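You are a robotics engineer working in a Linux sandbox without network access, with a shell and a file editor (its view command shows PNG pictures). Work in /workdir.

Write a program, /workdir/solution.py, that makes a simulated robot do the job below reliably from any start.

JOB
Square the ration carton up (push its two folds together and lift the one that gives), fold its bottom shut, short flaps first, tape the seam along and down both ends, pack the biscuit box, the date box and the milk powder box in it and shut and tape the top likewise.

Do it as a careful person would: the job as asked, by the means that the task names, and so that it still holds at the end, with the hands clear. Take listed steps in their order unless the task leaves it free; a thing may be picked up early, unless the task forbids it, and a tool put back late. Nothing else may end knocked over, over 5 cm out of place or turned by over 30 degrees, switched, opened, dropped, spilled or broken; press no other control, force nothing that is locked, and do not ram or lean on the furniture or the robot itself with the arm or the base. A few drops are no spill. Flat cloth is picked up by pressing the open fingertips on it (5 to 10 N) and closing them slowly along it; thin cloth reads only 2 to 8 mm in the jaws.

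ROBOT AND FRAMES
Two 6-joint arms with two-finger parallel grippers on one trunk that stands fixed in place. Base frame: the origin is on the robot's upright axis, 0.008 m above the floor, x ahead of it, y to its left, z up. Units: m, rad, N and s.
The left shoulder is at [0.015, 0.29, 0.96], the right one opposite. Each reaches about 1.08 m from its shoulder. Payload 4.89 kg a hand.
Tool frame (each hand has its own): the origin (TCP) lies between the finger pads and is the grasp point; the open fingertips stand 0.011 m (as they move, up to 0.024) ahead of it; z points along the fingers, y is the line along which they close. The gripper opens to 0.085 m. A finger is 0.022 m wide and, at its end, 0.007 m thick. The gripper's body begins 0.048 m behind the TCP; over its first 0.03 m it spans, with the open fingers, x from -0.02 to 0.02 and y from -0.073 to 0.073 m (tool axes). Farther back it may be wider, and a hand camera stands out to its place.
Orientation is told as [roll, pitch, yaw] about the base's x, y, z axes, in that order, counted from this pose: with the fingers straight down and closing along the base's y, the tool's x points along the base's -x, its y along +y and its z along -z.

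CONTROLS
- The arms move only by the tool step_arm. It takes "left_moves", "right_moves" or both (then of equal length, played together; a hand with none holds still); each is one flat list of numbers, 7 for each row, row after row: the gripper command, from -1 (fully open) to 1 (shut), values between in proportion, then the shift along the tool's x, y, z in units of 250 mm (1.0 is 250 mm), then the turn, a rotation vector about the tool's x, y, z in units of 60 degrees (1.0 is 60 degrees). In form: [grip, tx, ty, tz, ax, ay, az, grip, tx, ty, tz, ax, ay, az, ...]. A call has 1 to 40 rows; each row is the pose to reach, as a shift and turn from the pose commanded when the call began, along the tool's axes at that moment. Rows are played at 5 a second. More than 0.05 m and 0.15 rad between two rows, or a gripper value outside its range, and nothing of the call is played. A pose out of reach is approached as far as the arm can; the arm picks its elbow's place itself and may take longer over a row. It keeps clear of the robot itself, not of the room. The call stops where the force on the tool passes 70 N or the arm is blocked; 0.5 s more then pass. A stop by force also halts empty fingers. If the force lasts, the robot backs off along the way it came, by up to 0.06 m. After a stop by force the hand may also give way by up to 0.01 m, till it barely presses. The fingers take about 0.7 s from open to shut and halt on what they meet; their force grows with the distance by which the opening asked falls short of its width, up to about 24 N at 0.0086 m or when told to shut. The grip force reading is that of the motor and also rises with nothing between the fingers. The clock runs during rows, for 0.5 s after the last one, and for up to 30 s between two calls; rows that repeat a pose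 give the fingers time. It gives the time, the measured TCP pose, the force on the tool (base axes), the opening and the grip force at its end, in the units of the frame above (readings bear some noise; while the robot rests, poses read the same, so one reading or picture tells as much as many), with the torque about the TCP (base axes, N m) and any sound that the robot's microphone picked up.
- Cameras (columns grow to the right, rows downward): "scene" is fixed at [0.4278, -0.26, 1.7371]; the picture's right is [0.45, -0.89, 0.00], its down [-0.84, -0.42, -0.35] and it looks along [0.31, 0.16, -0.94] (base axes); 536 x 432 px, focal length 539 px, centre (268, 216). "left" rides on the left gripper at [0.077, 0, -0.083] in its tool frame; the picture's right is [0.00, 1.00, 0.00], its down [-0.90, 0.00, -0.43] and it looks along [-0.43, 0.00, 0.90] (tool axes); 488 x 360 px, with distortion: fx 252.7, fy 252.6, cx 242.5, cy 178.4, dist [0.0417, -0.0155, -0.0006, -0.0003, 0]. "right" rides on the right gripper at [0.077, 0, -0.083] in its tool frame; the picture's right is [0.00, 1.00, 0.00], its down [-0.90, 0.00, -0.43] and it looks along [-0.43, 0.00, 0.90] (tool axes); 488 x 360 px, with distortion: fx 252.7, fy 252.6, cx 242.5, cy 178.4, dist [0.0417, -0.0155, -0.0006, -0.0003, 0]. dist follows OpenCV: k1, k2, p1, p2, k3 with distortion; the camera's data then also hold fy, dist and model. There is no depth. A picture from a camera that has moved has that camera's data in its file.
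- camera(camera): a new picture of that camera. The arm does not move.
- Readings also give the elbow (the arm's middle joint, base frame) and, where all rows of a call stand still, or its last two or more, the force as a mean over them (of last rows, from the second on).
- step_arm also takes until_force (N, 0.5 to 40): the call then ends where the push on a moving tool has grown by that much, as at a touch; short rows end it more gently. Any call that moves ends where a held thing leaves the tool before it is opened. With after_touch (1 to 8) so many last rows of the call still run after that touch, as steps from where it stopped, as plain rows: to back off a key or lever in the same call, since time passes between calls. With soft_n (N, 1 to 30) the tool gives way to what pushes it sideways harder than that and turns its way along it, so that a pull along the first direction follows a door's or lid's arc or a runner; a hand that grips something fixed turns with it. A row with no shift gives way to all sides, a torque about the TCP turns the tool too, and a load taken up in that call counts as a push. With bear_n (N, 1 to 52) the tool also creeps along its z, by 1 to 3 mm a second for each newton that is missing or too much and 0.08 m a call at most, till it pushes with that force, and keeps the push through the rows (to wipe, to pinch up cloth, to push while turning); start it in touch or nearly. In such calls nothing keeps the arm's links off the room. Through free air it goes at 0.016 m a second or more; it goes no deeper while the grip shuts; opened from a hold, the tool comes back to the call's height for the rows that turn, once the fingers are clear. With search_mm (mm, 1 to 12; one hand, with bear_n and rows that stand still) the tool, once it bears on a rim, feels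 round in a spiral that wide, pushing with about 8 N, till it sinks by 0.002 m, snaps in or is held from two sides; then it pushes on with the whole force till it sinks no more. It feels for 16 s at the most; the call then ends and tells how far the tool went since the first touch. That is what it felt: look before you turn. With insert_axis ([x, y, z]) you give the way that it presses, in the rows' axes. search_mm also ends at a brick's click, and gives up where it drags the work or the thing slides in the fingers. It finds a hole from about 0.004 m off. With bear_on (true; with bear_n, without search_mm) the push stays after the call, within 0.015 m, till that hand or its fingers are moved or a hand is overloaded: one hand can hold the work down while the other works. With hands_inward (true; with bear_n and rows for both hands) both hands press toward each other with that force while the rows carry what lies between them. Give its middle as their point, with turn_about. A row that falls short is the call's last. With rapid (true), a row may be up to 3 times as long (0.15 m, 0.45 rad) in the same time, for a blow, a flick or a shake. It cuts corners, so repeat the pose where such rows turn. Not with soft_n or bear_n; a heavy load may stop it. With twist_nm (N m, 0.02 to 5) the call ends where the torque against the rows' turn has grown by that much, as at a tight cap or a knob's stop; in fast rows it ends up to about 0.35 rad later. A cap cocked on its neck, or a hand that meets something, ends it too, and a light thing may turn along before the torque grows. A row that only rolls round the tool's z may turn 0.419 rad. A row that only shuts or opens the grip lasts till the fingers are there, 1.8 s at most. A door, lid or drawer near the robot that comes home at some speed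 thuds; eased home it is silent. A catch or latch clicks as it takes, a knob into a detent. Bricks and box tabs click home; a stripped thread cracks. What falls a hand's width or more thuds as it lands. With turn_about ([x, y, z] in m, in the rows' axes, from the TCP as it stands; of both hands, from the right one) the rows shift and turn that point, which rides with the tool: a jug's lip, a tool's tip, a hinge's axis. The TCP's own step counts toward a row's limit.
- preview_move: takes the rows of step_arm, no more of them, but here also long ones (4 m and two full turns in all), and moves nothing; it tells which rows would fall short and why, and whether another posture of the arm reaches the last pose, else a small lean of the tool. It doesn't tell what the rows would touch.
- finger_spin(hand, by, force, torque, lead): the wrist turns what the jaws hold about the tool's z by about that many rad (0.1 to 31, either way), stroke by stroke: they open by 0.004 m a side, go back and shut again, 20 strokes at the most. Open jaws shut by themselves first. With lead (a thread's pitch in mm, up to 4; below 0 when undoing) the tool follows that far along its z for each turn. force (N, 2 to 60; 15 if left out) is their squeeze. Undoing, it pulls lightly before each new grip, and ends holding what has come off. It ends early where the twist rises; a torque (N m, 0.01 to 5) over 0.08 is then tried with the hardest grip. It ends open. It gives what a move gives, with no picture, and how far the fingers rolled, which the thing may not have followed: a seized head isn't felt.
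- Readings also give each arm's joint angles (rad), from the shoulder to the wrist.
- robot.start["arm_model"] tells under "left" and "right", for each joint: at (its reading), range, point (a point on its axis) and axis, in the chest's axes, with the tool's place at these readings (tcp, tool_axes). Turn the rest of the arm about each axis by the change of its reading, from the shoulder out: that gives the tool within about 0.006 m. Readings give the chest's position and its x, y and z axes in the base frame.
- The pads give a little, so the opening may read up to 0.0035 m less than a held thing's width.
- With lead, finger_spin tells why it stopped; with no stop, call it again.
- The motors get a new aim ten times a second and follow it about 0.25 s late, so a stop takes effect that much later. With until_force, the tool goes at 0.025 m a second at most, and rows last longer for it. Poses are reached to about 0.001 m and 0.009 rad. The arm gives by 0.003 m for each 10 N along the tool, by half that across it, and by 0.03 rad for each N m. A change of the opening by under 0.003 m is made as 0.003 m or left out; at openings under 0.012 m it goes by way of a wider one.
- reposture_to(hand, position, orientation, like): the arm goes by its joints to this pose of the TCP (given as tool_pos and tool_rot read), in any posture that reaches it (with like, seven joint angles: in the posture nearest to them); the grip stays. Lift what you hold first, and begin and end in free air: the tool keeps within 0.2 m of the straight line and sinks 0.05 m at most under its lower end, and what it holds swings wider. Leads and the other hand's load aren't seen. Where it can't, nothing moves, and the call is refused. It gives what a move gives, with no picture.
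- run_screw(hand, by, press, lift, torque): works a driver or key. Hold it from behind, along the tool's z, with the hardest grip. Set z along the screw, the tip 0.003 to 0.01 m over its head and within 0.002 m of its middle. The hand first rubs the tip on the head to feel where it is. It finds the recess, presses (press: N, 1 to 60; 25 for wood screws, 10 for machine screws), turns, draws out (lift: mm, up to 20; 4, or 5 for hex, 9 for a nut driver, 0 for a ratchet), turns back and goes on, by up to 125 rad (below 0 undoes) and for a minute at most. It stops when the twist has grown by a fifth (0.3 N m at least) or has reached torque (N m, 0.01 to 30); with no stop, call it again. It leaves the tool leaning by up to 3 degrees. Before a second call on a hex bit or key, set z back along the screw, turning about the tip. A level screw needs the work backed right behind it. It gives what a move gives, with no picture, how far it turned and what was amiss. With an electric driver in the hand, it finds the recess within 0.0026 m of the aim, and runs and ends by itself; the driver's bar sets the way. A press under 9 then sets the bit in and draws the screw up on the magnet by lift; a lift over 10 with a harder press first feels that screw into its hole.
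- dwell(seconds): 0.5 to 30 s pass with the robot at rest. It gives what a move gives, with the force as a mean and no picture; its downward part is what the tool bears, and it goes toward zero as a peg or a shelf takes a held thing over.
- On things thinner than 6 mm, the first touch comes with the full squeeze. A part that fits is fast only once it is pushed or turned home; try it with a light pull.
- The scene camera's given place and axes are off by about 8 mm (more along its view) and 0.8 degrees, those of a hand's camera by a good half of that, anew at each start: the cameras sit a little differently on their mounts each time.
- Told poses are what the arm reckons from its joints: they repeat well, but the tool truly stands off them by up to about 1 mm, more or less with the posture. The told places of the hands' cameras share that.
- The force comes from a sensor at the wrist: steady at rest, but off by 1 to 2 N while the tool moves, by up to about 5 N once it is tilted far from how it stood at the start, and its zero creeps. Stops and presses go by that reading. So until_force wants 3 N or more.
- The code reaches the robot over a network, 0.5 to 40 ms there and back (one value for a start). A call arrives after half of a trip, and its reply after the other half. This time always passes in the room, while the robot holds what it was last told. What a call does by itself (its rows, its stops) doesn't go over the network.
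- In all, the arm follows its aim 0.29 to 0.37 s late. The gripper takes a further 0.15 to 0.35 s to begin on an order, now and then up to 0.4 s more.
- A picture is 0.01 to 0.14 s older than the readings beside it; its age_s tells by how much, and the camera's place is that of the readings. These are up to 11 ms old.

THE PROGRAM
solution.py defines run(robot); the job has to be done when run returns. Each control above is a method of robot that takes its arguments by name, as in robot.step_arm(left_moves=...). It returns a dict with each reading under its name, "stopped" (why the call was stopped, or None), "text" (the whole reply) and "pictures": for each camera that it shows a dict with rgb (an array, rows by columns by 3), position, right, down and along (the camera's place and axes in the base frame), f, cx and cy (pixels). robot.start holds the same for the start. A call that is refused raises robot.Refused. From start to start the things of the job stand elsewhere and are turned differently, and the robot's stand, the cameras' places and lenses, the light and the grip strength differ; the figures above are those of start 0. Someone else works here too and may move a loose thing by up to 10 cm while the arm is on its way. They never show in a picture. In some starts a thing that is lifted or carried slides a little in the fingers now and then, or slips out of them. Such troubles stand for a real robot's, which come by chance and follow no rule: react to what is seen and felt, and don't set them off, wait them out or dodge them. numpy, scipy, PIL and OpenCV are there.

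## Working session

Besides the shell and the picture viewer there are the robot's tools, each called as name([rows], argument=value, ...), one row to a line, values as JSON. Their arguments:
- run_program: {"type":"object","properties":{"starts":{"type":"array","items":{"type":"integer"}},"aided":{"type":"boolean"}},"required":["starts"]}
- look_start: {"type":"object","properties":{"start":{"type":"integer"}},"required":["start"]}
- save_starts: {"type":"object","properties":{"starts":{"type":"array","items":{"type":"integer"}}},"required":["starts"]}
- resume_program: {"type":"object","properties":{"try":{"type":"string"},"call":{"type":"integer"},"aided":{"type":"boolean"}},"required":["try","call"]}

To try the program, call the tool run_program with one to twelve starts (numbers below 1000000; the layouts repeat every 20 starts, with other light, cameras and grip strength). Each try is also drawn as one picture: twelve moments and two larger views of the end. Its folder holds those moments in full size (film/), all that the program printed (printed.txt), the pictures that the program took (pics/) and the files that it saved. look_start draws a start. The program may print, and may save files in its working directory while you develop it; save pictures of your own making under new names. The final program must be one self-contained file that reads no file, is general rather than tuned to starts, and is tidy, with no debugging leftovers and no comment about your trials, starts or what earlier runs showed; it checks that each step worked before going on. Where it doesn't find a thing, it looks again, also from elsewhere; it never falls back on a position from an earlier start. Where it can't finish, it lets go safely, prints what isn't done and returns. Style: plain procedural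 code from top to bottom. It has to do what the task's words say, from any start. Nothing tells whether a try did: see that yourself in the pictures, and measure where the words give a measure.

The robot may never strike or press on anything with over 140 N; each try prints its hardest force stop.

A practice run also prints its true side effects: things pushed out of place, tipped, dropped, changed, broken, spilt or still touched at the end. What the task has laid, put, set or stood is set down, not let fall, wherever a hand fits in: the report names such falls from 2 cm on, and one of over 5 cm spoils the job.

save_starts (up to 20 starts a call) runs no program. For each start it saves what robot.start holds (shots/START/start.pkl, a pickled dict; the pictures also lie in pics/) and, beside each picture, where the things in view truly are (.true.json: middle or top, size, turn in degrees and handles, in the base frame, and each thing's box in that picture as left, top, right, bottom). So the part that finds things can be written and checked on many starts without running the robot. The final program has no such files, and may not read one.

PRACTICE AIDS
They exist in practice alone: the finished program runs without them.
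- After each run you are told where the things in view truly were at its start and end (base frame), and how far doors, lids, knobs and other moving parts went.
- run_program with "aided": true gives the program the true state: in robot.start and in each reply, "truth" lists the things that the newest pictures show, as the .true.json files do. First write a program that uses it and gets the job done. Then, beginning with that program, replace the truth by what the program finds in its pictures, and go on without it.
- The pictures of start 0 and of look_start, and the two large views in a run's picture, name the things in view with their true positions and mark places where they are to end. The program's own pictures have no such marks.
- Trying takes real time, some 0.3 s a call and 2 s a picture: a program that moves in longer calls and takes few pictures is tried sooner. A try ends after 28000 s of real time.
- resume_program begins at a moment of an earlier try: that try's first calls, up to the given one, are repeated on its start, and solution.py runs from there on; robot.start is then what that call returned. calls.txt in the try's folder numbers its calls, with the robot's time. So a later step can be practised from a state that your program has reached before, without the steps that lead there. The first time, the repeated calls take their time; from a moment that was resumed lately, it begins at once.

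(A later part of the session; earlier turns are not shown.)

```bash
cd /workdir && sed -n 1,62p p1.py && sed -n 370,688p p1.py
```

```text
"""Square the ration carton up, shut and tape its bottom, pack three boxes, shut and tape its top.

A pose is a pair (TCP position, matrix of the tool's axes). A thing on the table is a block:
a dict of its foot's middle 'at', the level direction 'axis' of its length, and its 'size'.
"""
import collections
import contextlib
import itertools
import re

import cv2
import numpy as np
from scipy.optimize import minimize
from scipy.spatial.transform import Rotation

UP = np.array([0.0, 0.0, 1.0])
SIDE = {'left': -1.0, 'right': 1.0}
JOINT_RANGE = np.array([[-2.967, 2.967], [-1.658, 1.954], [0.2, 2.85], [-1.151, 4.764], [0.2, 2.94], [-3.054, 3.054]])
CAMERA_ON_TOOL = np.array([0.077, 0.0, -0.083])
USUAL_TABLE_HEIGHT = 0.74  # serves for the first look, until the table has been felt
WORKSPACE_MIDDLE = (0.6, -0.15)  # the middle of the area that is searched for things
BETWEEN_THE_HANDS = (0.53, 0.03)  # where the two arms work together best
LOOKOUTS = {'home': (0, 0), 'side': (0.2, 0.15), 'far': (0.25, 0.45), 'near': (-0.1, 0.48)}  # ahead and inward of a hand's home
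SURE_SIGHTING = 0.7  # the trust that one clear sighting earns, or two poor ones that agree
REAR_LIMIT = -0.21  # furniture may stand right behind the robot

# The carton: half lengths between its walls, and its outline in each way that it stands.
HALF_LENGTH, HALF_WIDTH, HALF_BOARD = 0.122, 0.087, 0.002
FLAT = (0.414, 0.272, 0.008)
TUBE = (0.248, 0.268, 0.177)
BOTTOM_OPEN = (0.248, 0.178, 0.271)
BOTTOM_SHUT = (0.248, 0.178, 0.189)
ON_END = (0.186, 0.178, 0.247)
TOP_OPEN = (0.248, 0.178, 0.187)
TOP_SHUT = (0.248, 0.178, 0.106)
BOXES = {'biscuit box': (0.12, 0.05, 0.036), 'date box': (0.09, 0.054, 0.032), 'milk powder box': (0.11, 0.052, 0.04)}
OFF_CENTRE = (0, 0.008, -0.008, 0.016, -0.016, 0.024, -0.024)  # where along a thing the fingers may go in a tight spot
LEAFLET = (0.42, 0.193, 0.265)

# The tape gun's axes: toward its roller, toward its roll, along the roll's axle. Places count from the roller.
GUN_SIZE = (0.307, 0.125, 0.058)
GUN_MIDDLE = np.array([-0.1415, 0.0505, -0.029])
GUN_HUB = np.array([-0.1065, 0.0595, 0.025])
GUN_HANDLE = np.array([-0.232, 0.033, 0.0])
GUN_SPINE = np.array([[0, 0, 0], [-0.28, 0.033, 0], GUN_HUB * [1, 1, 0], GUN_MIDDLE * [1, 1, 0]])
GUN_UPRIGHT, GUN_LEANING = -5, 55

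# How far the fingers slant toward the gun's roller: at best, and at least for taping. In a steeper hold the gun may sag.
BEST_SLANT, LEAST_SLANT = 48, 36
BEST_GRASP = (0, BEST_SLANT, 0)

# The gun rests on its side plate or, after a fall, heeled over by 90 or 180 degrees. For each of these:
# where it is gripped, how wide it is there, and at what heel it is set down again.
GUN_GRIP = {0: np.array([-0.192, 0.033, 0.003]), 90: np.array([-0.118, 0.027, -0.002]), 180: np.array([-0.204, 0.033, 0.0])}
GUN_GRIP_WIDTH = {0: 0.022, 90: 0.052, 180: 0.022}
GUN_RIGHTED_TO = {0: 0, 90: 40, 180: 95}

S = {}  # the robot, its last reply, the hands' poses and loads, and what has been measured so far
THINGS = {}  # the things on the table by name, as last seen or set down


# ---------------------------------------------------------------- geometry
    return poses[1:]


def home(hand, ahead=0.0, inward=0.0):
    """The hand high over its own side of the table, or shifted from there."""
    return np.array([0.42 + ahead, -0.05 - (0.5 - inward) * SIDE[hand], 1.2]), frame(-UP, heading(90))


def surroundings(hand):
    idle = other(hand)
    return S['load'][hand] or 'fingers', obstacles(), arm_balls(idle, S[idle], S['load'][idle] or 'fingers')


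def route(hand, goal):
    """Poses through free air to the goal, by the first of some ways that keeps clear of everything; or None."""
    start, around = S[hand], surroundings(hand)
    ends = room(hand, start, *around), room(hand, goal, *around)
    ways = [[]]
    for back, height in itertools.product((0, 0.06, -0.08), S['table'] + np.array([0.16, 0.26, 0.36, 0.46, 0.56])):
        a, b = (shifted(pose, max(height - pose[0][2], 0.01) * UP + back * level(shoulder(hand) - pose[0]))
                for pose in (start, goal))
        ways += [[a], [b], [a, b]]
    detours = home(hand), home(hand, 0.15, 0.25)
    ways += [way[:1] + [detour] + way[1:] for detour in detours for way in ways]
    ways += [[shifted(start, 0.07 * heading(angle))] + way for way in ways[:16] for angle in range(0, 360, 45)]
    best, least_lack = None, np.inf
    for way in ways:
        legs = [leg(hand, a, b) for a, b in zip([start] + way, way + [goal])]
        if all(legs):
            path = sum(legs, [])
            rooms, ramp = np.array([room(hand, pose, *around) for pose in path]), 0.002 * np.arange(len(path))
            lack = (np.minimum(np.minimum(ends[0] + ramp, ends[1] + ramp[::-1]), 0.03) - rooms).max()
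            if lack < least_lack and rooms.min() > min(*ends, 0.004) - 0.008:
                best, least_lack = path + [goal], lack
            if least_lack < 0.005:
                break
    return best


def go(hand, goal):
    path = route(hand, goal)
    require(path, 'no clear way for the %s hand' % hand)
    play({hand: path})
    if np.linalg.norm(measured(hand)[0] - goal[0]) > 0.0015:
        S[hand] = measured(hand)[0], goal[1]
        move({hand: goal})


def go_home(*hands):
    for hand in hands:
        if np.linalg.norm(S[hand][0] - home(hand)[0]) > 0.01:
            go(hand, home(hand))


# ---------------------------------------------------------------- seeing

def picture(camera):
    """A new picture, with its brightness and its tint (log red over green, green over blue) freed of the cast."""
    pic = dict(S['robot'].camera(camera=camera)['pictures'][camera], camera=camera)
    pic['position'] = pic['position'] + (measured(camera)[1] if camera in SIDE else np.eye(3)) @ S['mount'][camera]
    logs = np.log(cv2.GaussianBlur(pic['rgb'].astype(np.float32), (0, 0), 0.8) + 8)
    tint = logs[..., :2] - logs[..., 1:]
    if camera not in S['cast']:
        lit = tint[(pic['rgb'].max(2) > 50) & (pic['rgb'].max(2) < 245)]
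        S['cast'][camera] = np.zeros(2)
        for spread in (0.25, 0.12, 0.08):
            S['cast'][camera] = np.median(lit[np.linalg.norm(lit - S['cast'][camera], axis=1) < spread], axis=0)
    pic['tint'], pic['light'] = tint - S['cast'][camera], logs[..., 0].copy()
    return pic


def project(pic, points):
    d = points - pic['position']
    depth = np.maximum(d @ pic['along'], 1e-3)
    x, y = d @ pic['right'] / depth, d @ pic['down'] / depth
    if 'dist' in pic:
        k1, k2, p1, p2, k3 = pic['dist']
        r2 = np.minimum(x * x + y * y, 2.5)
        radial = 1 + r2 * (k1 + r2 * (k2 + r2 * k3))
        x, y = x * radial + 2 * p1 * x * y + p2 * (r2 + 2 * x * x), y * radial + p1 * (r2 + 2 * y * y) + 2 * p2 * x * y
    return pic['f'] * x + pic['cx'], pic.get('fy', pic['f']) * y + pic['cy']


def sample(pic, image, points, outside=0.0):
    """The image's values where a two-way array of points shows in the picture."""
    u, v = (np.clip(w, -9, 9999).astype(np.float32) for w in project(pic, points))
    return cv2.remap(image.astype(np.float32), u, v, cv2.INTER_LINEAR, borderValue=outside)


def plane(middle, axis, half, cell):
    """A level grid of points; its columns run along the axis."""
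    marks = np.arange(-int(half / cell), int(half / cell) + 1) * cell
    return middle + marks[None, :, None] * axis + marks[:, None, None] * leftward(axis)


def filled(mask):
    """The mask with its holes and bays filled, so that a box's label counts as the box."""
    mask = cv2.morphologyEx(mask.astype(np.uint8), cv2.MORPH_CLOSE, np.ones((5, 5), np.uint8))
    for contour in cv2.findContours(mask, cv2.RETR_EXTERNAL, cv2.CHAIN_APPROX_SIMPLE)[0]:
        cv2.fillConvexPoly(mask, cv2.convexHull(contour), 1)
    return mask


def colour(pic, name):
    """Where the picture has a thing's colour, from 0 to 1."""
    a, b = pic['tint'][..., 0], pic['tint'][..., 1]
    if name == 'carton':
        return np.clip((a + b - 0.16) / 0.2, 0, 1) * ((b < 2.8 * a) & (b > 0.6 * a))
    if name == 'tape gun':
        return (a > 0.25) & (b < 0.45 * a)
    return filled({'biscuit box': (b > 0.42) & (b > 3 * abs(a)), 'date box': (a < -0.15) & (b > 0.1),
                   'milk powder box': (a < -0.12) & (b < -0.2) & (b < 0.45 * a - 0.1)}[name])


def ring_contrast(cover, length, width, ring):
    """At each cell, the cover just inside a rectangle about it less the cover just outside. Sizes are in cells."""
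    shapes = [(2 * round(length / 2) + 1 + 2 * more, 2 * round(width / 2) + 1 + 2 * more) for more in (-ring, 0, ring)]
    sums = [cv2.boxFilter(cover, -1, shape, normalize=False, borderType=cv2.BORDER_CONSTANT) for shape in shapes]
    areas = np.prod(shapes, axis=1)
    return (sums[1] - sums[0]) / (areas[1] - areas[0]) - (sums[2] - sums[1]) / (areas[2] - areas[1])


def fit_outline(pic, mask, guess, reach, spread, heights):
    """The block near the guess whose outline at these heights fits the mask best, with a 'fit' from 0 to 1."""
    length, width, _ = guess['size']
    coarse = min(width / 10, 0.008)
    best = guess
    for ring, within, angles, slacks in ((2, reach, np.arange(-spread, spread + 1, 5), [0]),
                                         (10, 2 * coarse, np.arange(-4, 4.1, 0.5) if spread else [0], range(-6, 7, 2))):
        around, best, cell = best, {'fit': -np.inf}, 2 * coarse / ring
        for angle in angles:
            axis = turn(UP, angle) @ around['axis']
            points = plane(block(around['at'], axis, None)['at'], axis, within + length / 2 + 4 * coarse, cell)
            cover = np.min([sample(pic, mask, points + height * UP, 0.5) for height in heights], axis=0)
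            cover = cv2.GaussianBlur(cover, (0, 0), 0.2 * ring)
            beyond = np.linalg.norm((points - around['at'])[..., :2], axis=-1) > within
            for slack in slacks:
                fit = ring_contrast(cover, length / cell + slack, width / cell + slack, ring) - beyond
                peak = np.unravel_index(fit.argmax(), fit.shape)
                if fit[peak] > best['fit']:
                    best = dict(block(points[peak], axis, guess['size']), fit=fit[peak])
    return best


def silhouette(pic, foot, rise):
    """Where the picture would show a body with this foot and these rising edges, from 0 to 1."""
    corners = np.column_stack(project(pic, np.vstack([footprint(foot), footprint(foot) + rise])))
    hull = cv2.convexHull((16 * np.clip(corners, -2000, 2000)).astype(np.int32))
    return cv2.fillConvexPoly(np.zeros(pic['light'].shape, np.uint8), hull, 255, cv2.LINE_AA, 4) / 255


def see_walls(pics, guess):
    """The carton on its side, from its silhouettes: the wall that it lies on, and the angle of the two that rise."""
    masks = [colour(pic, 'carton') - 0.4 for pic in pics]

    def floor(x, y, angle):
        return block(guess['at'] + [x, y, 0], turn(UP, angle) @ guess['axis'], TUBE)

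    def misfit(numbers):
        tube = floor(*numbers[:3])
        rise = -0.175 * lean(tube['axis'], numbers[3] - 90)
        return -sum((silhouette(pic, tube, rise) * mask).sum() for pic, mask in zip(pics, masks))

    starts = [np.array([0, 0, 0, wall]) + np.eye(5, 4) * [0.03, 0.03, 6, 10] for wall in range(15, 170, 30)]
    fits = [minimize(misfit, start[-1], method='Nelder-Mead', options={'initial_simplex': start, 'xatol': 0.05, 'fatol': 2})
            for start in starts]
    best = min(fits, key=lambda fit: fit.fun)
    require(best.fun < -0.08 * masks[0].size, 'the carton cannot be made out')
    return floor(*best.x[:3]), best.x[3]


def see_gun(pic, near, reach):
    """The gun, from the red hub of its roll and its red handle."""
    mask, height = colour(pic, 'tape gun'), GUN_HUB[2] - GUN_MIDDLE[2]
    hub = fit_outline(pic, mask, block(near, heading(0), (0.068, 0.068, height)), reach, 0, [height])
    angles = np.arange(0, 360, 0.5)
    grid = GUN_HANDLE - GUN_HUB + list(itertools.product(np.linspace(-0.04, 0.05, 10), np.linspace(-0.014, 0.014, 9), [0]))
    cover = sample(pic, mask, np.array([hub['at'] + height * UP + grid @ turn(UP, a).T for a in angles])).mean(1)
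    weights = np.maximum(cover - 0.5 * cover.max(), 1e-9) * (np.cos(np.radians(angles - angles[cover.argmax()])) > 0.9)
    gun = block(hub['at'], unit(weights @ [heading(a) for a in angles]), GUN_SIZE)
    gun['at'] += block_axes(gun) @ ((GUN_MIDDLE - GUN_HUB) * [1, 1, 0])
    return dict(gun, heel=0, fit=min(hub['fit'] + 0.1, cover.max()))


def see_fallen_gun(pic, near, reach):
    """The gun on edge or upside down, from its red handle and from where its brown roll shows."""
    handle = fit_outline(pic, colour(pic, 'tape gun'), block(near, heading(0), (0.112, 0.027, 0.04)), reach, 90, [0.035])
    arc = np.array([heading(angle) for angle in range(-150, -29, 10)])
    on_edge = 90, 0.086, 0, 0.13, 0.053 * arc @ turn(heading(0), 90) + [0.035, 0, 0.053]
    upside_down = 180, 0.097, -0.0175, 0.065, 0.046 * arc + [0.035, -0.009, 0.05]
    guns = []
    for axis, (heel, ahead, aside, height, roll) in itertools.product((handle['axis'], -handle['axis']), (on_edge, upside_down)):
        gun = block(handle['at'] + ahead * axis + aside * leftward(axis), axis, (*GUN_SIZE[:2], height))
        cover = sample(pic, colour(pic, 'carton'), gun['at'] + roll[None] @ block_axes(gun).T).mean()
        guns.append(dict(gun, heel=heel, fit=(handle['fit'] + 0.2) * cover))
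    return max(guns, key=lambda gun: gun['fit'])


def see_hold(pic):
    """The fingers' slant on the gun and how far they have slid along it, from the rim of its red hub; or None."""
    mask = cv2.GaussianBlur(colour(pic, 'tape gun').astype(np.float32), (0, 0), 2)
    circle = np.array([heading(angle) for angle in range(0, 360, 6)])
    rings = np.array([GUN_HUB + [0, aside / 1000, 0] + radius * circle for aside in range(-8, 9) for radius in (0.0337, 0.0367)])
    pose = measured('right')

    def fit(hold):
        covers = sample(pic, mask, on_held_gun(rings, pose, gun_hold(*hold)), 0.5).mean(1)
        return max(covers[::2] - covers[1::2])

    best = max(itertools.product(range(10, 100), np.arange(-30, 31, 2) / 1000), key=fit)
    return best if fit(best) > 0.2 else None


def see_leaflet(pic, guess):
    """The leaflet, from its two rows of four brown drawings on blank paper."""
    columns, lines = np.array([-0.153, -0.051, 0.051, 0.153]), np.array([0.22, 0.635])
    drawings = [*itertools.product([*(columns - 0.028), *(columns + 0.028)], lines),
                *itertools.product(columns, [*(lines - 0.075), *(lines + 0.075)])]
    paper = [*itertools.product(columns, [0.04, 0.42, 0.85]),
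             *itertools.product([-0.25, -0.21, -0.102, 0, 0.102, 0.21, 0.25], lines)]
    carton = silhouette(pic, THINGS['carton'], THINGS['carton']['size'][2] * UP)
    mask = cv2.GaussianBlur(np.clip(pic['tint'].min(2) / 0.15, 0, 1) * (1 - carton), (0, 0), 2)
    feet = plane(guess['at'] - LEAFLET[1] / 2 * leftward(guess['axis']), guess['axis'], 0.25, 0.005)
    best = {'fit': -np.inf}
    for angle in np.arange(-40, 41, 1.5):
        axis = turn(UP, angle) @ guess['axis']
        slope = 0.15 * leftward(axis) + LEAFLET[2] * UP
        brown, blank = (np.mean([sample(pic, mask, feet + x * axis + v * slope) for x, v in spots], axis=0)
                        for spots in (drawings, paper))
        fit = 1.3 * (brown - blank)
        if fit.max() > best['fit']:
            foot = feet[np.unravel_index(fit.argmax(), fit.shape)]
            best = dict(block(foot + LEAFLET[1] / 2 * leftward(axis), axis, LEAFLET), fit=fit.max())
    return best


def behind_an_arm(pic, point):
    """Whether an arm stands between the scene camera and the point. Its caps are as blue as a box."""
    arms = [arm_balls(hand, S[hand]) for hand in SIDE if pic['camera'] == 'scene']
    sight_line = np.linspace(pic['position'], point, 60)[:, None]
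    return any((np.linalg.norm(sight_line - arm[:, :3], axis=2) < arm[:, 3] + 0.02).any() for arm in arms if arm is not None)


def see(pic, name, guess, reach):
    """The thing as this picture shows it within reach of the guess, or None."""
    height = guess['size'][2]
    if name == 'tape gun':
        found = see_gun(pic, guess['at'], reach + 0.04)
        if found['fit'] < 0.5:
            found = max(found, see_fallen_gun(pic, guess['at'], reach + 0.1), key=lambda gun: gun['fit'])
    elif name == 'leaflet':
        found = see_leaflet(pic, guess)
    elif name == 'carton':
        found = fit_outline(pic, colour(pic, name), guess, reach, 60 if guess['size'] == FLAT else 40, [height])
    else:
        found = fit_outline(pic, colour(pic, name), dict(guess, size=BOXES[name]), reach, 90, [0, BOXES[name][2]])
    on_table = 'table top' not in S or distance(found['at'], S['table top']) < 0.05
    if found['fit'] > 0.35 and on_table and not behind_an_arm(pic, found['at'] + height / 2 * UP):
        return dict(found, eye=pic['position'])
    return None


def surest(sightings):
    """The sighting with most 'trust': its own fit, and those of the sightings from elsewhere that agree with it."""
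    def agree(a, b):
        return np.linalg.norm(a['at'] - b['at']) < 0.05 and np.linalg.norm(a['eye'] - b['eye']) > 0.1

    rated = [dict(a, trust=a['fit'] + 0.9 * sum(b['fit'] for b in sightings if b and agree(a, b))) for a in sightings if a]
    return max(rated, key=lambda sighting: sighting['trust'], default={'trust': 0})


def see_in_carton(pic, name, carton):
    """A box that has been caught on top of the open carton's flaps or lies on its floor; or None."""
    floor = silhouette(pic, carton, 0.04 * UP) > 0.5
    inside, least_inside = floor & colour(pic, name), 0.08
    if name == 'biscuit box':  # the brown walls redden it; as the first box in, it is told by being unlike the floor
        lit = floor & (pic['light'] > np.median(pic['light'][floor]))
        unlike = np.linalg.norm(cv2.GaussianBlur(pic['tint'], (0, 0), 0.7) - np.median(pic['tint'][lit], axis=0), axis=2)
        inside, least_inside = filled(cv2.medianBlur((lit & (unlike > 0.15)).astype(np.uint8), 5)), 0.3
    for mask, rest, least_fit in ((colour(pic, name), carton['size'][2], 0.55), (inside, 4 * HALF_BOARD, least_inside)):
        box = fit_outline(pic, mask, dict(carton, size=BOXES[name]), 0.15, 90, [rest, rest + BOXES[name][2]])
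        if box['fit'] > least_fit:
            return dict(box, at=box['at'] + rest * UP)
    return None


def edge_lengths(pic, points):
    """For each row of a grid on the table, over how many cells a straight edge runs along it and is in view."""
    light = sample(pic, pic['light'], points)
    shown = cv2.erode(sample(pic, np.ones_like(pic['light']), points), np.ones((5, 5))) > 0.99
    across, along = (cv2.blur(cv2.Sobel(light, -1, *order), (9, 1)) / 8 for order in ((0, 1), (1, 0)))
    sharp = abs(across) > 1.6 * cv2.blur(abs(across), (1, 11)) + 0.004
    edge = cv2.dilate((sharp & (abs(across) > 3 * abs(along))).astype(np.uint8), np.ones((2, 1)))
    return (edge * shown).sum(1), shown.sum(1)


def see_table(pics, near_pic):
    """The table's top as a block: out from the things on it to the first long edge, or as far as it is in view."""
    cell, half = 0.004, 0.9
    leaflet = THINGS['leaflet']
    middle = (THINGS['carton']['at'] + leaflet['at']) / 2
    places = np.array([thing['at'] for thing in THINGS.values()]) - middle

    def edge(out, width, skipped=0.02, more_pics=()):
        marks = np.arange((places @ out).max() + skipped, half, cell)
        points = middle + marks[:, None, None] * out + np.arange(-width, width, cell)[None, :, None] * leftward(out)
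        lengths = np.array([edge_lengths(pic, points) for pic in (*pics, *more_pics)])
        share = (lengths[:, 0] / np.maximum(lengths[:, 1], 0.3 / cell)).max(0)
        ends = (share > max(0.55, 0.8 * share.max())) | (lengths[:, 1].max(0) < 0.15 / cell) | (marks == marks[-1])
        return share.max(), marks[ends.argmax()]

    turns = [turn(UP, angle) @ leaflet['axis'] for angle in np.arange(-16, 16.1, 0.4)]
    right = max(turns, key=lambda axis: edge(-leftward(axis), 0.45)[0] + edge(leftward(axis), 0.6)[0])
    back = leftward(right)
    to_right, to_left = (edge(out, 0.25, skipped=0.08)[1] for out in (right, -right))
    to_front = edge(-back, 0.45, more_pics=[near_pic])[1]
    to_back = min(edge(back, 0.6)[1], (footprint(leaflet) @ back).max() - middle @ back)
    centre = middle + right * (to_right - to_left) / 2 + back * (to_back - to_front) / 2
    return block(centre, right, (to_right + to_left, to_back + to_front, 1.0))
```

```bash
cd /workdir && cat p2.py && cat off.py
```

```text
# ---------------------------------------------------------------- the poses of the job

def viewpoint(hand, thing, axes=None):
    """The hand's camera straight over the thing, or as near to that as the arm reaches, its rows along one of the axes."""
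    length, width, height = thing['size']
    eye = thing['at'] + (height + 0.2 + 0.58 * max(width, 0.65 * length)) * UP
    for back in np.arange(0, 0.3, 0.02):
        poses = [placed(eye + back * level(shoulder(hand) - eye), frame(lean(leftward(y), 17), y), CAMERA_ON_TOOL)
                 for y in axes or (thing['axis'], -thing['axis'])]
        poses = [pose for pose in poses if room(hand, pose, *surroundings(hand)) > 0.015]
        if poses:
            return min(poses, key=lambda pose: abs(joints(hand, pose)[5]))
    raise RuntimeError('the %s hand cannot get its camera over the place' % hand)


def flat_pose(hand, flat, out, height, tilt=0):
    """The fingertips' inner edges this far out from the flat carton's middle."""
    outward = SIDE[hand] * flat['axis']
    return placed(flat['at'] + out * outward + height * UP, frame(lean(-outward, tilt), -leftward(outward)), [-0.011, 0, 0.022])


def fold_pose(hand, flat, angle, push=0.0):
    """The left fingers at the fold that stays; the right ones at the fold that rises, then on the wall under it."""
    if hand == 'left':
        return flat_pose(hand, flat, FLAT[0] / 2 - push, 0.0015, np.interp(angle, [35, 70], [0, 20]))
    out = np.interp(angle, [90, 100], [0.17, 0.15]) * np.cos(np.radians(angle))
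    height = np.interp(angle, [50, 90], [0.17, 0.155]) * np.sin(np.radians(angle)) - np.interp(angle, [90, 135], [0.006, 0])
    return flat_pose(hand, flat, FLAT[0] / 2 - 0.17 + out - push, height)


def pin_pose(flat, out, height):
    """The left fingers in the carton's near mouth, over the flap that lies on the table."""
    inward = leftward(flat['axis'])
    point = flat['at'] - 0.035 * flat['axis'] - out * inward + height * UP
    return placed(point, frame(lean(inward, np.interp(out, [0.12, 0.16], [45, 25])), -flat['axis']), [0.011, 0, 0.022])


def roll_pose(hand, middle, across, half, angle):
    """The fingertips on a wall, half a span from the carton's middle, turned about the line between the hands."""
    outward = SIDE[hand] * across
    axes = turn(across, angle) @ frame(lean(-outward, 40), -leftward(outward))
    return placed(middle + half * outward, axes, [-0.011, 0, 0.019])


def rim(carton):
    """The middle between the creases of the upper short flaps."""
    return carton['at'] + (0.184 if carton['size'] in (BOTTOM_OPEN, BOTTOM_SHUT) else 0.101) * UP


def carry_pose(hand, carton, lift):
    """The fingers around an upright short flap. A standing carton's axis points to the left hand's end."""
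    return rim(carton) - SIDE[hand] * HALF_LENGTH * carton['axis'] + (0.068 + lift) * UP, frame(-UP, carton['axis'])


def flap_point(hinge, out, angle, radius, gap):
    """A point over the outer face of a flap that is folded in by this angle, and that face's normal."""
    folding = turn(leftward(out), -angle)
    return hinge + folding @ (radius * UP + (HALF_BOARD + gap) * out), folding @ out


def flap_pose(carton, flap, angle, gap=0.0):
    """The fingers on one of the four flaps, or pinching the near corner of the right one."""
    near, right = carton['axis'], leftward(carton['axis'])
    short, long = rim(carton), rim(carton) + 2 * HALF_BOARD * UP
    if flap == 'near':
        point, normal = flap_point(short + HALF_LENGTH * near, near, angle, np.interp(angle, [0, 90], [0.06, 0.04]), gap)
        return resting(point, frame(lean(-near, np.interp(angle, [0, 70], [15, 45])), -right), normal)
    if flap == 'far':
        radius = np.interp(angle, [40, 90], [0.068, 0.0795])
        point, _ = flap_point(short - HALF_LENGTH * near - 0.011 * right, -near, angle, radius, gap)
        return placed(point, frame(lean(right, 10), near), [-0.011, -0.0425, 0.011])
    if flap == 'right':
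        point, normal = flap_point(long + HALF_WIDTH * right - 0.03 * near, right, angle, 0.06, gap)
        return resting(point, frame(lean(-right, 30), near), normal)
    if flap == 'left':
        radius = np.interp(angle, [40, 90], [0.07, 0.062])
        point, _ = flap_point(long - HALF_WIDTH * right + 0.055 * near, -right, angle, radius, gap)
        return placed(point, frame(lean(-near, 20), -right), [0.011, 0.025, 0.021])
    point, _ = flap_point(long + HALF_WIDTH * right + 0.105 * near, right, angle, 0.075, -HALF_BOARD)
    return placed(point, turn(near, angle) @ frame(lean(-near, 40), -right), [0, 0, gap])


def steady_pose(carton, gap):
    """The left fingers on the shut carton, beside the seam."""
    near, right = carton['axis'], leftward(carton['axis'])
    return resting(rim(carton) + (0.006 + gap) * UP - 0.06 * right + 0.03 * near, frame(lean(right, 40), near), UP)


def gun_pose(roller, axes, hold):
    return roller + axes @ hold[0], axes @ hold[1]


def lying_gun_pose(gun, grasp, gap=0.0, lift=0.0, righted=False):
    """The fingers on the gun as it rests on the table, or as it is righted there; or this gap short of it."""
    tilt, slant, swivel = grasp
    heel = GUN_RIGHTED_TO[gun['heel']] if righted else gun['heel']
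    axes = block_axes(gun) @ turn(heading(0), -heel)
    middle = gun['at'] + (abs(axes[2]) @ GUN_SIZE / 2 + 0.025 * np.radians(abs(tilt)) + lift) * UP
    position, tool = gun_pose(middle - axes @ GUN_SPINE[-1], axes, gun_hold(slant, heel=gun['heel']))
    tool = turn(UP, swivel) @ turn(gun['axis'], tilt) @ tool
    return position + gap * (-tool[:, 2] if heel else UP), tool


def hovering_gun_pose(point, axes):
    """The pose with these axes that holds the gun's middle low over a point of the table."""
    spine = on_held_gun(GUN_SPINE, (np.zeros(3), axes), S['hold'])
    return point - spine[-1] * [1, 1, 0] + (0.085 - spine[:, 2].min()) * UP, axes


def tape_pose(carton, along, height, tilt):
    """The gun's roller this far from the middle of the seam, its handle tilted toward the near end."""
    near = carton['axis']
    forward, axle = lean(-near, tilt), leftward(near)
    axes = np.column_stack([forward, np.cross(axle, forward), axle])
    return gun_pose(rim(carton) + along * near + (0.006 + height) * UP, axes, S['hold'])


def box_pose(box, tilt, lift):
    """The fingers across a box, a little past its middle, so that it hangs centred under the hand's bulk."""
    point = box['at'] + 0.01 * box['axis'] + (box['size'][2] - 0.008 + lift) * UP
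    return point, frame(lean(box['axis'], tilt), leftward(box['axis']))


def berth(carton, size, along):
    """A box lying across the floor of the carton."""
    across = leftward(carton['axis'])
    return {'at': carton['at'] + along * carton['axis'] + 0.008 * across + 0.008 * UP, 'axis': across, 'size': size}


# ---------------------------------------------------------------- choosing places

def grown(thing, by_length, by_width):
    length, width, height = thing['size']
    return dict(thing, size=(length + 2 * by_length, width + 2 * by_width, height))


def clearances(thing, others=(), overhang=0.0):
    """How far a thing stands from the table's edges, the leaflet, the tape gun and each of the others."""
    points = footprint(thing)
    yield overhang - distance(points, S['table top']).max()
    for neighbour in (THINGS['leaflet'], grown(THINGS['tape gun'], 0.02, 0.02), *others):
        yield distance(points, neighbour).min()


def gaps_around(thing, others):
    points = footprint(thing)
    return np.array([-distance(points, S['table top']).max(), *(distance(points, neighbour).min() for neighbour in others)])


def exceed(gaps, margin):
    return all(gap > margin for gap in gaps)


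def offset(a, b):
    """How far the ends of a carton have to go from one place to the other."""
    return np.linalg.norm(a['at'] - b['at']) + 0.2 * np.linalg.norm(a['axis'] - b['axis'])


def between(a, b, share):
    axis = turn(UP, share * angle_from(a['axis'], b['axis'])) @ a['axis']
    return block(a['at'] + share * (b['at'] - a['at']), axis, a['size'])


def places_near(thing, step, reach, angles):
    """Places around a thing, the nearest first."""
    marks = np.arange(-reach, reach + step / 2, step)
    axes = [turn(UP, angle) @ thing['axis'] for angle in angles]
    places = [block(thing['at'] + [x, y, 0], axis, thing['size']) for x, y, axis in itertools.product(marks, marks, axes)]
    return sorted(places, key=lambda place: offset(place, thing))


def squaring_poses(flat):
    """The tightest moments from squaring to carrying: the left pose, the right pose and the right hand's load."""
    tube = block(flat['at'] - HALF_WIDTH * flat['axis'], -flat['axis'], BOTTOM_OPEN)
    for angle in (3, 90, 145):
        yield pin_pose(flat, 0.12, 0.02), fold_pose('right', flat, angle), None
    yield pin_pose(flat, 0.14, 0.033), home('right'), None
    yield pin_pose(flat, 0.165, 0.06), home('right'), None
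    yield fold_pose('left', flat, 3), fold_pose('right', flat, 3), None
    for height, angle in ((0.089, 40), (0.136, -50), (0.21, -50)):
        yield *(roll_pose(hand, tube['at'] + height * UP, flat['axis'], 0.16, angle) for hand in SIDE), None
    yield *(carry_pose(hand, tube, 0.07) for hand in SIDE), None


def closing_poses(site):
    """The same for shutting, taping, turning over and packing."""
    for size in (TOP_OPEN, BOTTOM_OPEN):
        carton = dict(site, size=size)
        for height in (-0.053, 0.05):
            yield flap_pose(carton, 'left', 90), tape_pose(carton, -0.149, height, GUN_UPRIGHT), 'tape gun'
        yield flap_pose(carton, 'left', 90), tape_pose(carton, -0.01, 0.012, GUN_UPRIGHT), None
        yield steady_pose(carton, 0), tape_pose(carton, 0.145, -0.05, GUN_LEANING), None
        yield steady_pose(carton, 0), tape_pose(carton, 0.145, 0.012, GUN_UPRIGHT), None
        yield flap_pose(carton, 'near', 0, 0.02), flap_pose(carton, 'far', 0, 0.02), 'fingers'
        yield flap_pose(carton, 'corner', 0, 0.06), flap_pose(carton, 'far', 90), None
        yield flap_pose(carton, 'corner', 62, 0.06), flap_pose(carton, 'right', 62), None
        yield flap_pose(carton, 'left', 30), flap_pose(carton, 'right', 90), None
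        yield *(carry_pose(hand, carton, 0.07) for hand in SIDE), None
    for height, angle in ((0.124, 40), (0.054, -50), (0.21, -50)):
        yield *(roll_pose(hand, site['at'] + height * UP, leftward(site['axis']), 0.13, angle) for hand in SIDE), None
    yield box_pose(berth(site, BOXES['date box'], -0.04), 0, 0), home('right'), None


def site_gaps(site, poses):
    """The gaps that are left around the carton and the arms at a site."""
    fixed = obstacles('carton', *BOXES)
    yield from clearances(site, overhang=0.01)
    for left, right, load in poses(site):
        yield room('left', left, None, fixed)
        yield room('right', right, load, fixed, arm_balls('left', left))
    if site['size'] == FLAT:
        links = arm_balls('left', pin_pose(site, 0.12, 0.004))[:21]
        yield (distance(links[:, :3], dict(site, size=(FLAT[0], *TUBE[1:]))) - links[:, 3]).min()


def low_parts(site, poses):
    """The patches of the table where the hands come lower than a box is high."""
    parts = np.vstack([arm_balls(hand, pose, load if hand == 'right' and load else 'fingers')
                       for *pair, load in poses(site) for hand, pose in zip(SIDE, pair)])
    return [block(part, site['axis'], (2 * part[3] + 0.01, 2 * part[3] + 0.01, 1.0))
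            for part in parts if part[2] - part[3] < S['table'] + 0.055]


def find_site(wish, poses):
    """The place nearest to the wish that leaves ample room for these poses, or else the one that leaves most."""
    best, margin = wish, -0.03
    for step, reach, angles in ((0.02, 0.3, range(-30, 31, 10)), (0.005, 0.03, range(-8, 9, 2))):
        for site in places_near(best, step, reach, angles):
            if exceed(site_gaps(site, poses), margin + 0.001):
                best, margin = site, min(site_gaps(site, poses))
                if margin > 0.022:
                    return best
    require(margin > -0.005, 'there is no room on the table to work on the carton')
    return best
import os
if os.path.exists("/workdir/v/a.png"): os.remove("/workdir/v/a.png")
import pickle, sys, glob, time
exec(open('/workdir/p1.py').read()+open('/workdir/p2.py').read()+open('/workdir/p3.py').read())
from ortho import mont, Image
np.set_printoptions(precision=3,suppress=True,linewidth=200)
class Fake:
    def __init__(s,p,c): s.r={'pictures':{c:p}}
    def camera(s,camera): return s.r
def rundir(r): return glob.glob('/workdir/runs/%03d_start%s'%(int(str(r).split('.')[0]), str(r).split('.')[1] if '.' in str(r) else '*'))[0]
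def load(run,c):
    raw,cam,T,s,r,th=pickle.load(open(rundir(run)+'/cam%04d.pkl'%int(c),'rb')); S.clear(); S.update(s,reply=r,robot=Fake(raw,cam)); S['mount'].setdefault(cam,np.zeros(3)); THINGS.clear(); THINGS.update(th)
    return picture(cam),T
def show(pic): return (255*(pic['rgb']/255.)**0.7).astype(np.uint8)
def draw(im,pic,f,col=(255,0,0),top=True):
    for z in (0,f['size'][2]) if top else (0,):
        P=f['at']+(np.array([[-.5,-.5,0],[.5,-.5,0],[.5,.5,0],[-.5,.5,0]])*f['size'])@block_axes(f).T+z*UP
        cv2.polylines(im,[np.stack(project(pic,P),-1).round().astype(np.int32)],True,col,1)
import json
def raw(run, n):
    f = glob.glob(rundir(run) + '/pics/%03d_*.png' % n)[0]; j = json.load(open(f[:-4] + '.json'))
    p = {k: np.array(v) if isinstance(v, list) else v for k, v in j.items()}; p['rgb'] = np.array(Image.open(f).convert('RGB'))
    return p, f.split('_')[-1][:-4]
def fresh(table=0.74):
    S.clear(); THINGS.clear(); S.update(table=table, cast={}, mount=dict.fromkeys(['scene', *SIDE], np.zeros(3)), load=dict.fromkeys(SIDE), reply={h + k: [0, 0, 0] for h in SIDE for k in ('_tool_rot', '_tool_pos')})
def png(run, n):
    p, cam = raw(run, n); S['robot'] = Fake(p, cam); return picture(cam)
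```

```bash
cd /workdir && sed -n 1,400p p3.py
```

```text
# ---------------------------------------------------------------- looking around

def search(hand, name, guess):
    """Look all over the table for a thing, from each lookout in turn: the arm may hide it from the scene camera."""
    sightings = []
    for place in LOOKOUTS.values():
        if surest(sightings)['trust'] < SURE_SIGHTING and room(hand, home(hand, *place), *surroundings(hand)) > 0.02:
            go(hand, home(hand, *place))
            sightings += [see(picture(camera), name, guess, 0.7) for camera in ('scene', hand)]
    require(surest(sightings)['trust'], 'the %s is nowhere to be seen' % name)
    return surest(sightings)


def look_at(hand, name, *outlines):
    """Find a thing with the hand's camera over it, a little aside if glare hides it. The carton may have several outlines."""
    S['opening'][hand] = 0.085
    aside = np.zeros(3)
    for look in range(6):
        before = THINGS[name]
        go(hand, viewpoint(hand, dict(before, at=before['at'] + aside)))
        pic = picture(hand)
        found = [see(pic, name, dict(before, size=size), 0.15) for size in outlines or [before['size']]]
        if any(found):
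            THINGS[name] = max(filter(None, found), key=lambda thing: thing['fit'])
            if np.linalg.norm(THINGS[name]['at'] - before['at']) > 0.03:
                continue
            if THINGS[name]['fit'] > 0.52 - 0.02 * look:
                return THINGS[name]
        elif aside.any():
            THINGS[name] = search(hand, name, before)
        aside = 0.05 * heading(130 * look)
    raise RuntimeError('the %s cannot be made out from above' % name)


def confirm(hand, name):
    """A last look before the hand closes in, in case someone has moved the thing. A second look from above overrules it."""
    thing = THINGS[name]
    if np.linalg.norm(thing['at'] - S['doubted']) > 0.005:
        found = see(picture(hand), name, thing, 0.15)
        if not found or np.linalg.norm(found['at'] - thing['at']) > 0.006 + 0.09 * thing['size'][1]:
            S['doubted'] = thing['at']
            raise RuntimeError('the %s seems to have been moved' % name)


def survey():
    """Find the things and the table's edges, in the scene picture and from the lookouts of both hands."""
    move({hand: home(hand) for hand in SIDE})
    pics = {'scene': picture('scene')}
    for hand in SIDE:
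        for lookout, place in LOOKOUTS.items():
            go(hand, home(hand, *place))
            pics[hand, lookout] = picture(hand)
        go_home(hand)
    for name in ('carton', 'leaflet', 'tape gun', *BOXES):
        hand = 'left' if name in BOXES else 'right'
        guess = block(WORKSPACE_MIDDLE, heading(-90), FLAT)
        if name == 'leaflet':
            guess = block(THINGS['carton']['at'] + 0.4 * leftward(THINGS['carton']['axis']), THINGS['carton']['axis'], LEAFLET)
        found = surest([see(pic, name, guess, 0.7) for pic in pics.values()])
        THINGS[name] = found if found['trust'] >= SURE_SIGHTING else search(hand, name, guess)
        go_home(hand)
    S['table top'] = see_table([pics['scene'], pics['left', 'home'], pics['right', 'home']], pics['right', 'near'])


def feel_table():
    """Touch a bare spot of the table to learn its height, and see afterwards that the spot is still bare."""
    survey()
    spots = itertools.product(places_near(dict(THINGS['carton'], size=(0.05, 0.07, 0)), 0.02, 0.6, [0]), SIDE)
    spot, hand = next(((spot, hand) for spot, hand in spots if exceed(clearances(spot, obstacles()), 0.04) and
                       room(hand, flat_pose(hand, spot, 0, 0), None, obstacles()) > 0.03), (None, None))
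    require(spot, 'there is no bare spot to feel the table at')
    S['opening'][hand] = 0.05
    go(hand, flat_pose(hand, spot, 0, 0.08))
    touched = touch_down(hand, 0.13)
    height = measured(hand)[0][2] - 0.022
    nudge({hand: 0.08 * UP})
    S['opening'][hand] = 0.085
    go_home(hand)
    survey()
    bare = exceed(gaps_around(spot, obstacles('leaflet'))[1:], 0)
    require(touched and bare and height < S['table'] + 0.025, 'the fingers did not come down on the bare table')
    S['table'] = height
    for name, thing in THINGS.items():
        THINGS[name] = block(thing['at'], thing['axis'], thing['size'])


def calibrate(hand):
    """Learn how the cameras sit on their mounts, from how a box seems to shift as the hand's camera turns over it."""
    go_home(other(hand))
    for name in sorted(BOXES, key=lambda name: abs(np.linalg.norm(THINGS[name]['at'] - shoulder(hand)) - 0.6)):
        box = look_at(hand, name)
        outward = level(box['at'] - shoulder(hand))
        sights = []
        for axis in (outward, -outward, outward):
            go(hand, viewpoint(hand, box, [axis]))
            sights.append(see(picture(hand), name, box, 0.04))
        if all(sights):
            break
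    require(all(sights) and np.linalg.norm(sights[0]['at'] - sights[2]['at']) < 0.003, 'the %s has been moved' % name)
    place = (sights[1]['at'] + sights[2]['at']) / 2
    S['mount'][hand] = S[hand][1].T @ (place - sights[2]['at'])
    go_home(hand)
    from_scene = see(picture('scene'), name, box, 0.04)
    if from_scene:
        S['mount']['scene'] = S['mount']['scene'] + place - from_scene['at']


# ---------------------------------------------------------------- handling the boxes and the gun

def attempt(hands, step, *arguments):
    """Do a step. After a mishap, clear these hands and do it again; each step begins from what it finds."""
    for tries in itertools.count(1):
        try:
            if tries > 1:
                clear_hands(*hands)
            return step(*arguments)
        except (RuntimeError, S['robot'].Refused) as trouble:
            if tries == 12:
                raise
            print('Trying again, since', trouble)


def clear_hands(*hands):
    """Let go of the carton; then, the upper hand first, draw back, put back what it carries and go home."""
    for hand in hands:
        if not S['load'][hand] and S['opening'][hand] < 0.07:
            grip({hand: S['reply'][hand + '_grip_width'] + 0.012})
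    for hand in sorted(hands, key=lambda hand: -S[hand][0][2]):
        if any(distance(S[hand][0], thing) < 0.04 for thing in obstacles()):
            for shift in (0.01 * UP - 0.04 * S[hand][1][:, 2], 0.04 * UP):
                with contextlib.suppress(RuntimeError):
                    nudge({hand: shift}, 0.01)
        if S['load'][hand] == 'tape gun':
            set_gun_down()
        elif S['load'][hand]:
            set_box_down(hand, THINGS[S['load'][hand]], S['tilt'], 0.06)
        go_home(hand)


def let_go(hand, place, opening):
    S['fallen'].pop(S['load'][hand], None)
    THINGS[S['load'][hand]], S['load'][hand] = place, None
    grip({hand: opening})


def retake(name):
    """Whether the thing has slipped and is worth another try at taking it up, so as to set it down properly."""
    if name not in S['fallen']:
        return False
    S['fallen'][name] += 1
    return S['fallen'][name] <= 4


def plan_drag(hand, name, graspable):
    """A pose with the fingertips on a thing, and the shortest free shift that takes it where it can be gripped; or None."""
    thing = THINGS[name]
    others, other_arm = obstacles(name), surroundings(hand)[2]
    spots = [thing['at'] + block_axes(thing) @ [x, y, thing['size'][2]] for y in OFF_CENTRE[:3] for x in OFF_CENTRE]
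    ways = [turn(UP, angle) @ THINGS['carton']['axis'] for angle in range(0, 360, 30)]
    poses = [resting(spot, frame(lean(way, tilt), leftward(way)), UP)
             for spot, tilt, way in itertools.product(spots, (0, 20, -20, 40, -40), ways)]
    poses = [pose for pose in poses if all(room(hand, shifted(pose, up * UP), None, others, other_arm) > 0.01 for up in (0, 0.1))]
    least = np.minimum(gaps_around(thing, others), 0.005) - 0.002
    for place in places_near(thing, 0.01, 0.15, [0]):
        shift = (place['at'] - thing['at']) * [1, 1, 0]
        stations = [dict(thing, at=thing['at'] + share * shift) for share in (0.4, 0.8, 1)]
        if all(exceed(gaps_around(station, others) - least, 0) for station in stations) and all(map(graspable, stations[1:])):
            for pose in poses:
                if all(room(hand, shifted(pose, shift + up * UP), None, others, other_arm) > 0.01 for up in (0, 0.1)):
                    return pose, shift
    return None


def drag(hand, name, graspable):
    """Slide a thing that has fallen where the hand cannot grip it, under the fingertips, if there is a way."""
    plan = plan_drag(hand, name, graspable)
    if plan:
        pose, shift = plan
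        S['opening'][hand] = 0.015
        go(hand, shifted(pose, 0.06 * UP))
        tare(hand)
        if not move({hand: shifted(pose, 0.015 * UP)}, 0.005, 6):
            touch_down(hand, 0.03)
        press({hand: -UP}, 6 if name in BOXES else 14)
        nudge({hand: shift}, 0.005)
        nudge({hand: 0.06 * UP}, 0.02)
        THINGS[name] = dict(THINGS[name], at=THINGS[name]['at'] + shift)


def box_grasps(box):
    """The ways to take a box that are within reach, the plainest first: hand, tilt, and the box by either end."""
    others = around_box(box)
    for tilt, hand in itertools.product((0, 20, 35), SIDE):
        away = np.copysign(1, box['axis'] @ (box['at'] - shoulder(hand)))
        for sign, off in itertools.product((away, -away), OFF_CENTRE if in_carton(box) else [0]):
            turned = dict(box, at=box['at'] + off * box['axis'], axis=sign * box['axis'])
            if all(room(hand, box_pose(turned, tilt, lift), None, others) > 0.01 for lift in (0, 0.1)):
                yield hand, tilt, turned


def pick_box(name):
    """Take a box from the table or out of the carton with a light grip and lift it. Gives the hand."""
    hand = next(box_grasps(THINGS[name]), ['left'])[0]
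    go_home(other(hand))
    inside = in_carton(THINGS[name])
    grasp = next(box_grasps(THINGS[name] if inside else look_at(hand, name)), None)
    if not grasp and not inside:
        drag(hand, name, lambda moved: any(box_grasps(moved)))
    require(grasp, 'the %s lay out of reach' % name)
    hand, S['tilt'], box = grasp
    THINGS[name], height = box, 0.22 if inside else 0.08
    go_home(other(hand))
    go(hand, box_pose(box, S['tilt'], height))
    if not inside:
        confirm(hand, name)
    S['opening'][hand] = BOXES[name][1] + 0.02
    move({hand: box_pose(box, S['tilt'], height - 0.035)}, 0.01)
    approach({hand: box_pose(box, S['tilt'], 0)})
    for opening in np.arange(BOXES[name][1] - 0.003, BOXES[name][2] - 0.006, -0.003):
        grip({hand: opening})
        if holding(hand):
            S['load'][hand] = name
            nudge({hand: (height - 0.02) * UP}, 0.015)
            return hand
    raise RuntimeError('the fingers missed the ' + name)


def set_box_down(hand, place, tilt, height):
    """Bring the box over a place at this height, lower it till it stands, and let go."""
    go(hand, box_pose(place, tilt, height))
    touched = move({hand: box_pose(place, tilt, 0.012)}, 0.005, 7) or touch_down(hand, 0.03)
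    require(touched and S[hand][0][2] < box_pose(place, tilt, 0.045)[0][2], 'the box did not come down on its place')
    let_go(hand, place, S['opening'][hand] + 0.012)
    nudge({hand: height * UP}, 0.02)


def parked(name, box, zones, margin):
    """Whether the box lies apart from the other things and the zones."""
    return exceed(clearances(box, [*(grown(THINGS[n], 0.01, 0.015) for n in BOXES if n != name), *zones]), margin)


def handy(box, margin):
    """Whether the left hand can take the box from straight above, as it must to pack it."""
    farther = dict(box, at=box['at'] + margin * level(box['at'] - shoulder('left')))
    return next(box_grasps(farther), [])[:2] == ('left', 0)


def set_box_aside(hand, zones):
    """Set the held box down clear of the zones, and handy for packing if there is room for that."""
    name = S['load'][hand]
    places = places_near(THINGS[name], 0.02, 0.6, range(-90, 91, 30))
    for anywhere, margin, place in itertools.product((False, True), (0.025, 0.008), places):
        if parked(name, place, [THINGS['carton'], *zones], margin) and (anywhere or handy(place, margin)) and \
                all(room(hand, box_pose(place, S['tilt'], lift), None, obstacles()) > 0.015 for lift in (0, 0.1)):
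            return set_box_down(hand, place, S['tilt'], 0.06)
    raise RuntimeError('there is no room to set the %s aside' % name)


def park_box(name, zones):
    set_box_aside(pick_box(name), zones)


def clear_zones(*more):
    """See whether anyone has moved the boxes. Set aside those in the way, first the one with most room for the fingers."""
    def finger_room(name):
        fingers = footprint(dict(THINGS[name], size=(0.045, 0.09, 0)))
        return min(distance(fingers, THINGS[n]).min() for n in BOXES if n != name)

    zones, loose = [*S['zones'], *more], [name for name in BOXES if not in_carton(THINGS[name])]
    go_home(*SIDE)
    pic = picture('scene')
    for name in loose:
        seen = see(pic, name, THINGS[name], 0.15)
        if seen and seen['fit'] > 0.6 and np.linalg.norm(seen['at'] - THINGS[name]['at']) > 0.03:
            THINGS[name] = seen
    for _ in range(2 * len(loose)):
        in_the_way = [name for name in loose if not parked(name, THINGS[name], zones, 0.0)]
        if in_the_way:
            attempt(SIDE, park_box, max(in_the_way, key=finger_room), zones)


def reaches_gun(gun, grasp, righted=False, margin=0.006):
    others, left_arm = obstacles('tape gun', *BOXES), surroundings('right')[2]
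    poses = (lying_gun_pose(gun, grasp, gap, lift, righted) for gap, lift in ((0, 0), (0.09, 0), (0, 0.05), (0, 0.09)))
    return all(room('right', pose, None, others, left_arm) > margin for pose in poses)


def gun_grasp(*guns):
    """The tilt, slant and swivel of the firmest hold that the arm reaches at all these places of the gun, or None."""
    grasps = itertools.product((0, 12, -12, 24, -24), range(BEST_SLANT, -17, -4), (0, 4, -4, 8, -8))
    return next((grasp for grasp in grasps if all(reaches_gun(gun, grasp) for gun in guns)), None)


def find_gun():
    """Find the gun, and the leaflet too if the gun has fallen against that."""
    gun = look_at('right', 'tape gun')
    if distance(footprint(gun), THINGS['leaflet']).min() < 0 or not gun_grasp(gun):
        go_home('right')
        THINGS['leaflet'] = see(picture('scene'), 'leaflet', THINGS['leaflet'], 0.25) or THINGS['leaflet']
    if not gun_grasp(gun):
        drag('right', 'tape gun', lambda moved: any(reaches_gun(moved, (0, slant, 0), margin=0.015) for slant in (48, 24, 0)))
        raise RuntimeError('the tape gun lay out of reach')
    return gun


def pick_gun(gun, grasp):
    width = GUN_GRIP_WIDTH[gun['heel']]
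    go('right', lying_gun_pose(gun, grasp, 0.09))
    if not gun['heel']:
        confirm('right', 'tape gun')
    S['opening']['right'] = width + 0.033
    move({'right': lying_gun_pose(gun, grasp, 0.06)}, 0.008)
    approach({'right': lying_gun_pose(gun, grasp)})
    grip({'right': 0.0})
    require(0.75 * width < S['reply']['right_grip_width'] < width + 0.012, 'the fingers missed the tape gun')
    S['load']['right'], S['gun grasp'] = 'tape gun', grasp
    S['hold'] = gun_hold(grasp[1] if gun['heel'] else max(grasp[1], LEAST_SLANT - 4), heel=gun['heel'])
    seen = not gun['heel'] and not grasp[0] and see_hold(picture('right'))
    if seen:
        S['hold error'] = np.subtract(seen, (grasp[1], 0))
    nudge({'right': 0.07 * UP}, 0.015)


def check_hold():
    """See how the gun has shifted in the fingers since they closed on it, and that this is not too far for taping."""
    seen = see_hold(picture('right'))
    if seen:
        slant, slide = seen - S['hold error']
        S['hold'] = gun_hold(slant, slide)
        require(LEAST_SLANT - 6 < slant < BEST_SLANT + 10 and abs(slide) < 0.015, 'the tape gun has shifted in the fingers')


def place_for_gun(righted, next_grasp):
    """The place nearest to its own where the held gun can be laid, and taken again in the way named; or None."""
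    heel, grasp = THINGS['tape gun']['heel'], S['gun grasp']
    places = [dict(place, heel=heel) for place in places_near(S['gun place'], 0.03, 0.21, range(-120, 121, 15))]
    free = min(0.01, *gaps_around(S['gun place'], obstacles())) - 0.001
    barred = []
    for swing, place in itertools.product((1.5, np.pi, np.inf) if heel else [np.inf], places):
        if all(offset(place, tried) > 0.07 for tried in barred) and reaches_gun(place, grasp, righted) and \
                exceed(gaps_around(place, obstacles()), free) and \
                (not next_grasp or reaches_gun(place, next_grasp, margin=0.015)):
            pose = hovering_gun_pose(place['at'], lying_gun_pose(place, grasp, righted=righted)[1])
            angles = joints('right', pose)
            if angles is not None and max(abs(angles - joints('right', S['right']))) < swing and len(barred) < 8:
                if route('right', pose):
                    return place
                barred.append(place)
    return None


def set_gun_down(next_grasp=None):
    """Right the held gun and lay it down. Failing that, lay it as it is: at a handier place, or where it was."""
    heel, grasp = THINGS['tape gun']['heel'], S['gun grasp']
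    place = place_for_gun(True, not heel and next_grasp)
    righted = bool(place)
    place = place or place_for_gun(False, BEST_GRASP) or THINGS['tape gun']
    pose = lying_gun_pose(place, grasp, 0, -0.012, righted)
    go('right', hovering_gun_pose(place['at'], pose[1]))
    require(move({'right': pose}, 0.003, 6) or heel, 'the tape gun did not come down on the table')
    let_go('right', place, GUN_GRIP_WIDTH[heel] + 0.033)
    move({'right': lying_gun_pose(place, grasp, 0.09, 0, righted)}, 0.015)


def fetch_gun():
    """Take the gun in a hold fit for taping. If it lies awkwardly for that, first lay it down handier."""
    for _ in range(6):
        gun = find_gun()
        pick_gun(gun, gun_grasp(gun))
        if not gun['heel'] and not S['gun grasp'][0] and S['gun grasp'][1] >= LEAST_SLANT:
            return
        set_gun_down(BEST_GRASP)
    raise RuntimeError('the tape gun does not come to lie handy')


def put_gun_back(tolerance):
    """See that the gun lies on its side plate this near to its place; after a fall, right it and bring it there."""
    for tries in range(8):
        if S['load']['right']:
            set_gun_down()
        gun = look_at('right', 'tape gun')
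        if not gun['heel'] and offset(gun, S['gun place']) < tolerance + 0.004 * tries and not retake('tape gun'):
            return
        gun = find_gun()
        pick_gun(gun, not gun['heel'] and gun_grasp(gun, S['gun place']) or gun_grasp(gun))
    raise RuntimeError('the tape gun does not come to lie at its place')


# ---------------------------------------------------------------- handling the carton

def carry(shift, degrees=0.0, axis=UP, contact=(0, 0, 0)):
    """Move both hands as one: shift them, and turn them about the middle between their points of contact."""
    middle = np.mean([S[hand][0] + S[hand][1] @ contact for hand in SIDE], axis=0)
    count = 1 + int(max(np.linalg.norm(shift) / 0.012, abs(degrees) / 3))
    turns = [(t, turn(axis, t * degrees)) for t in np.arange(1, count + 1) / count]
    play({hand: [(middle + t * shift + r @ (S[hand][0] - middle), r @ S[hand][1]) for t, r in turns] for hand in SIDE})
```

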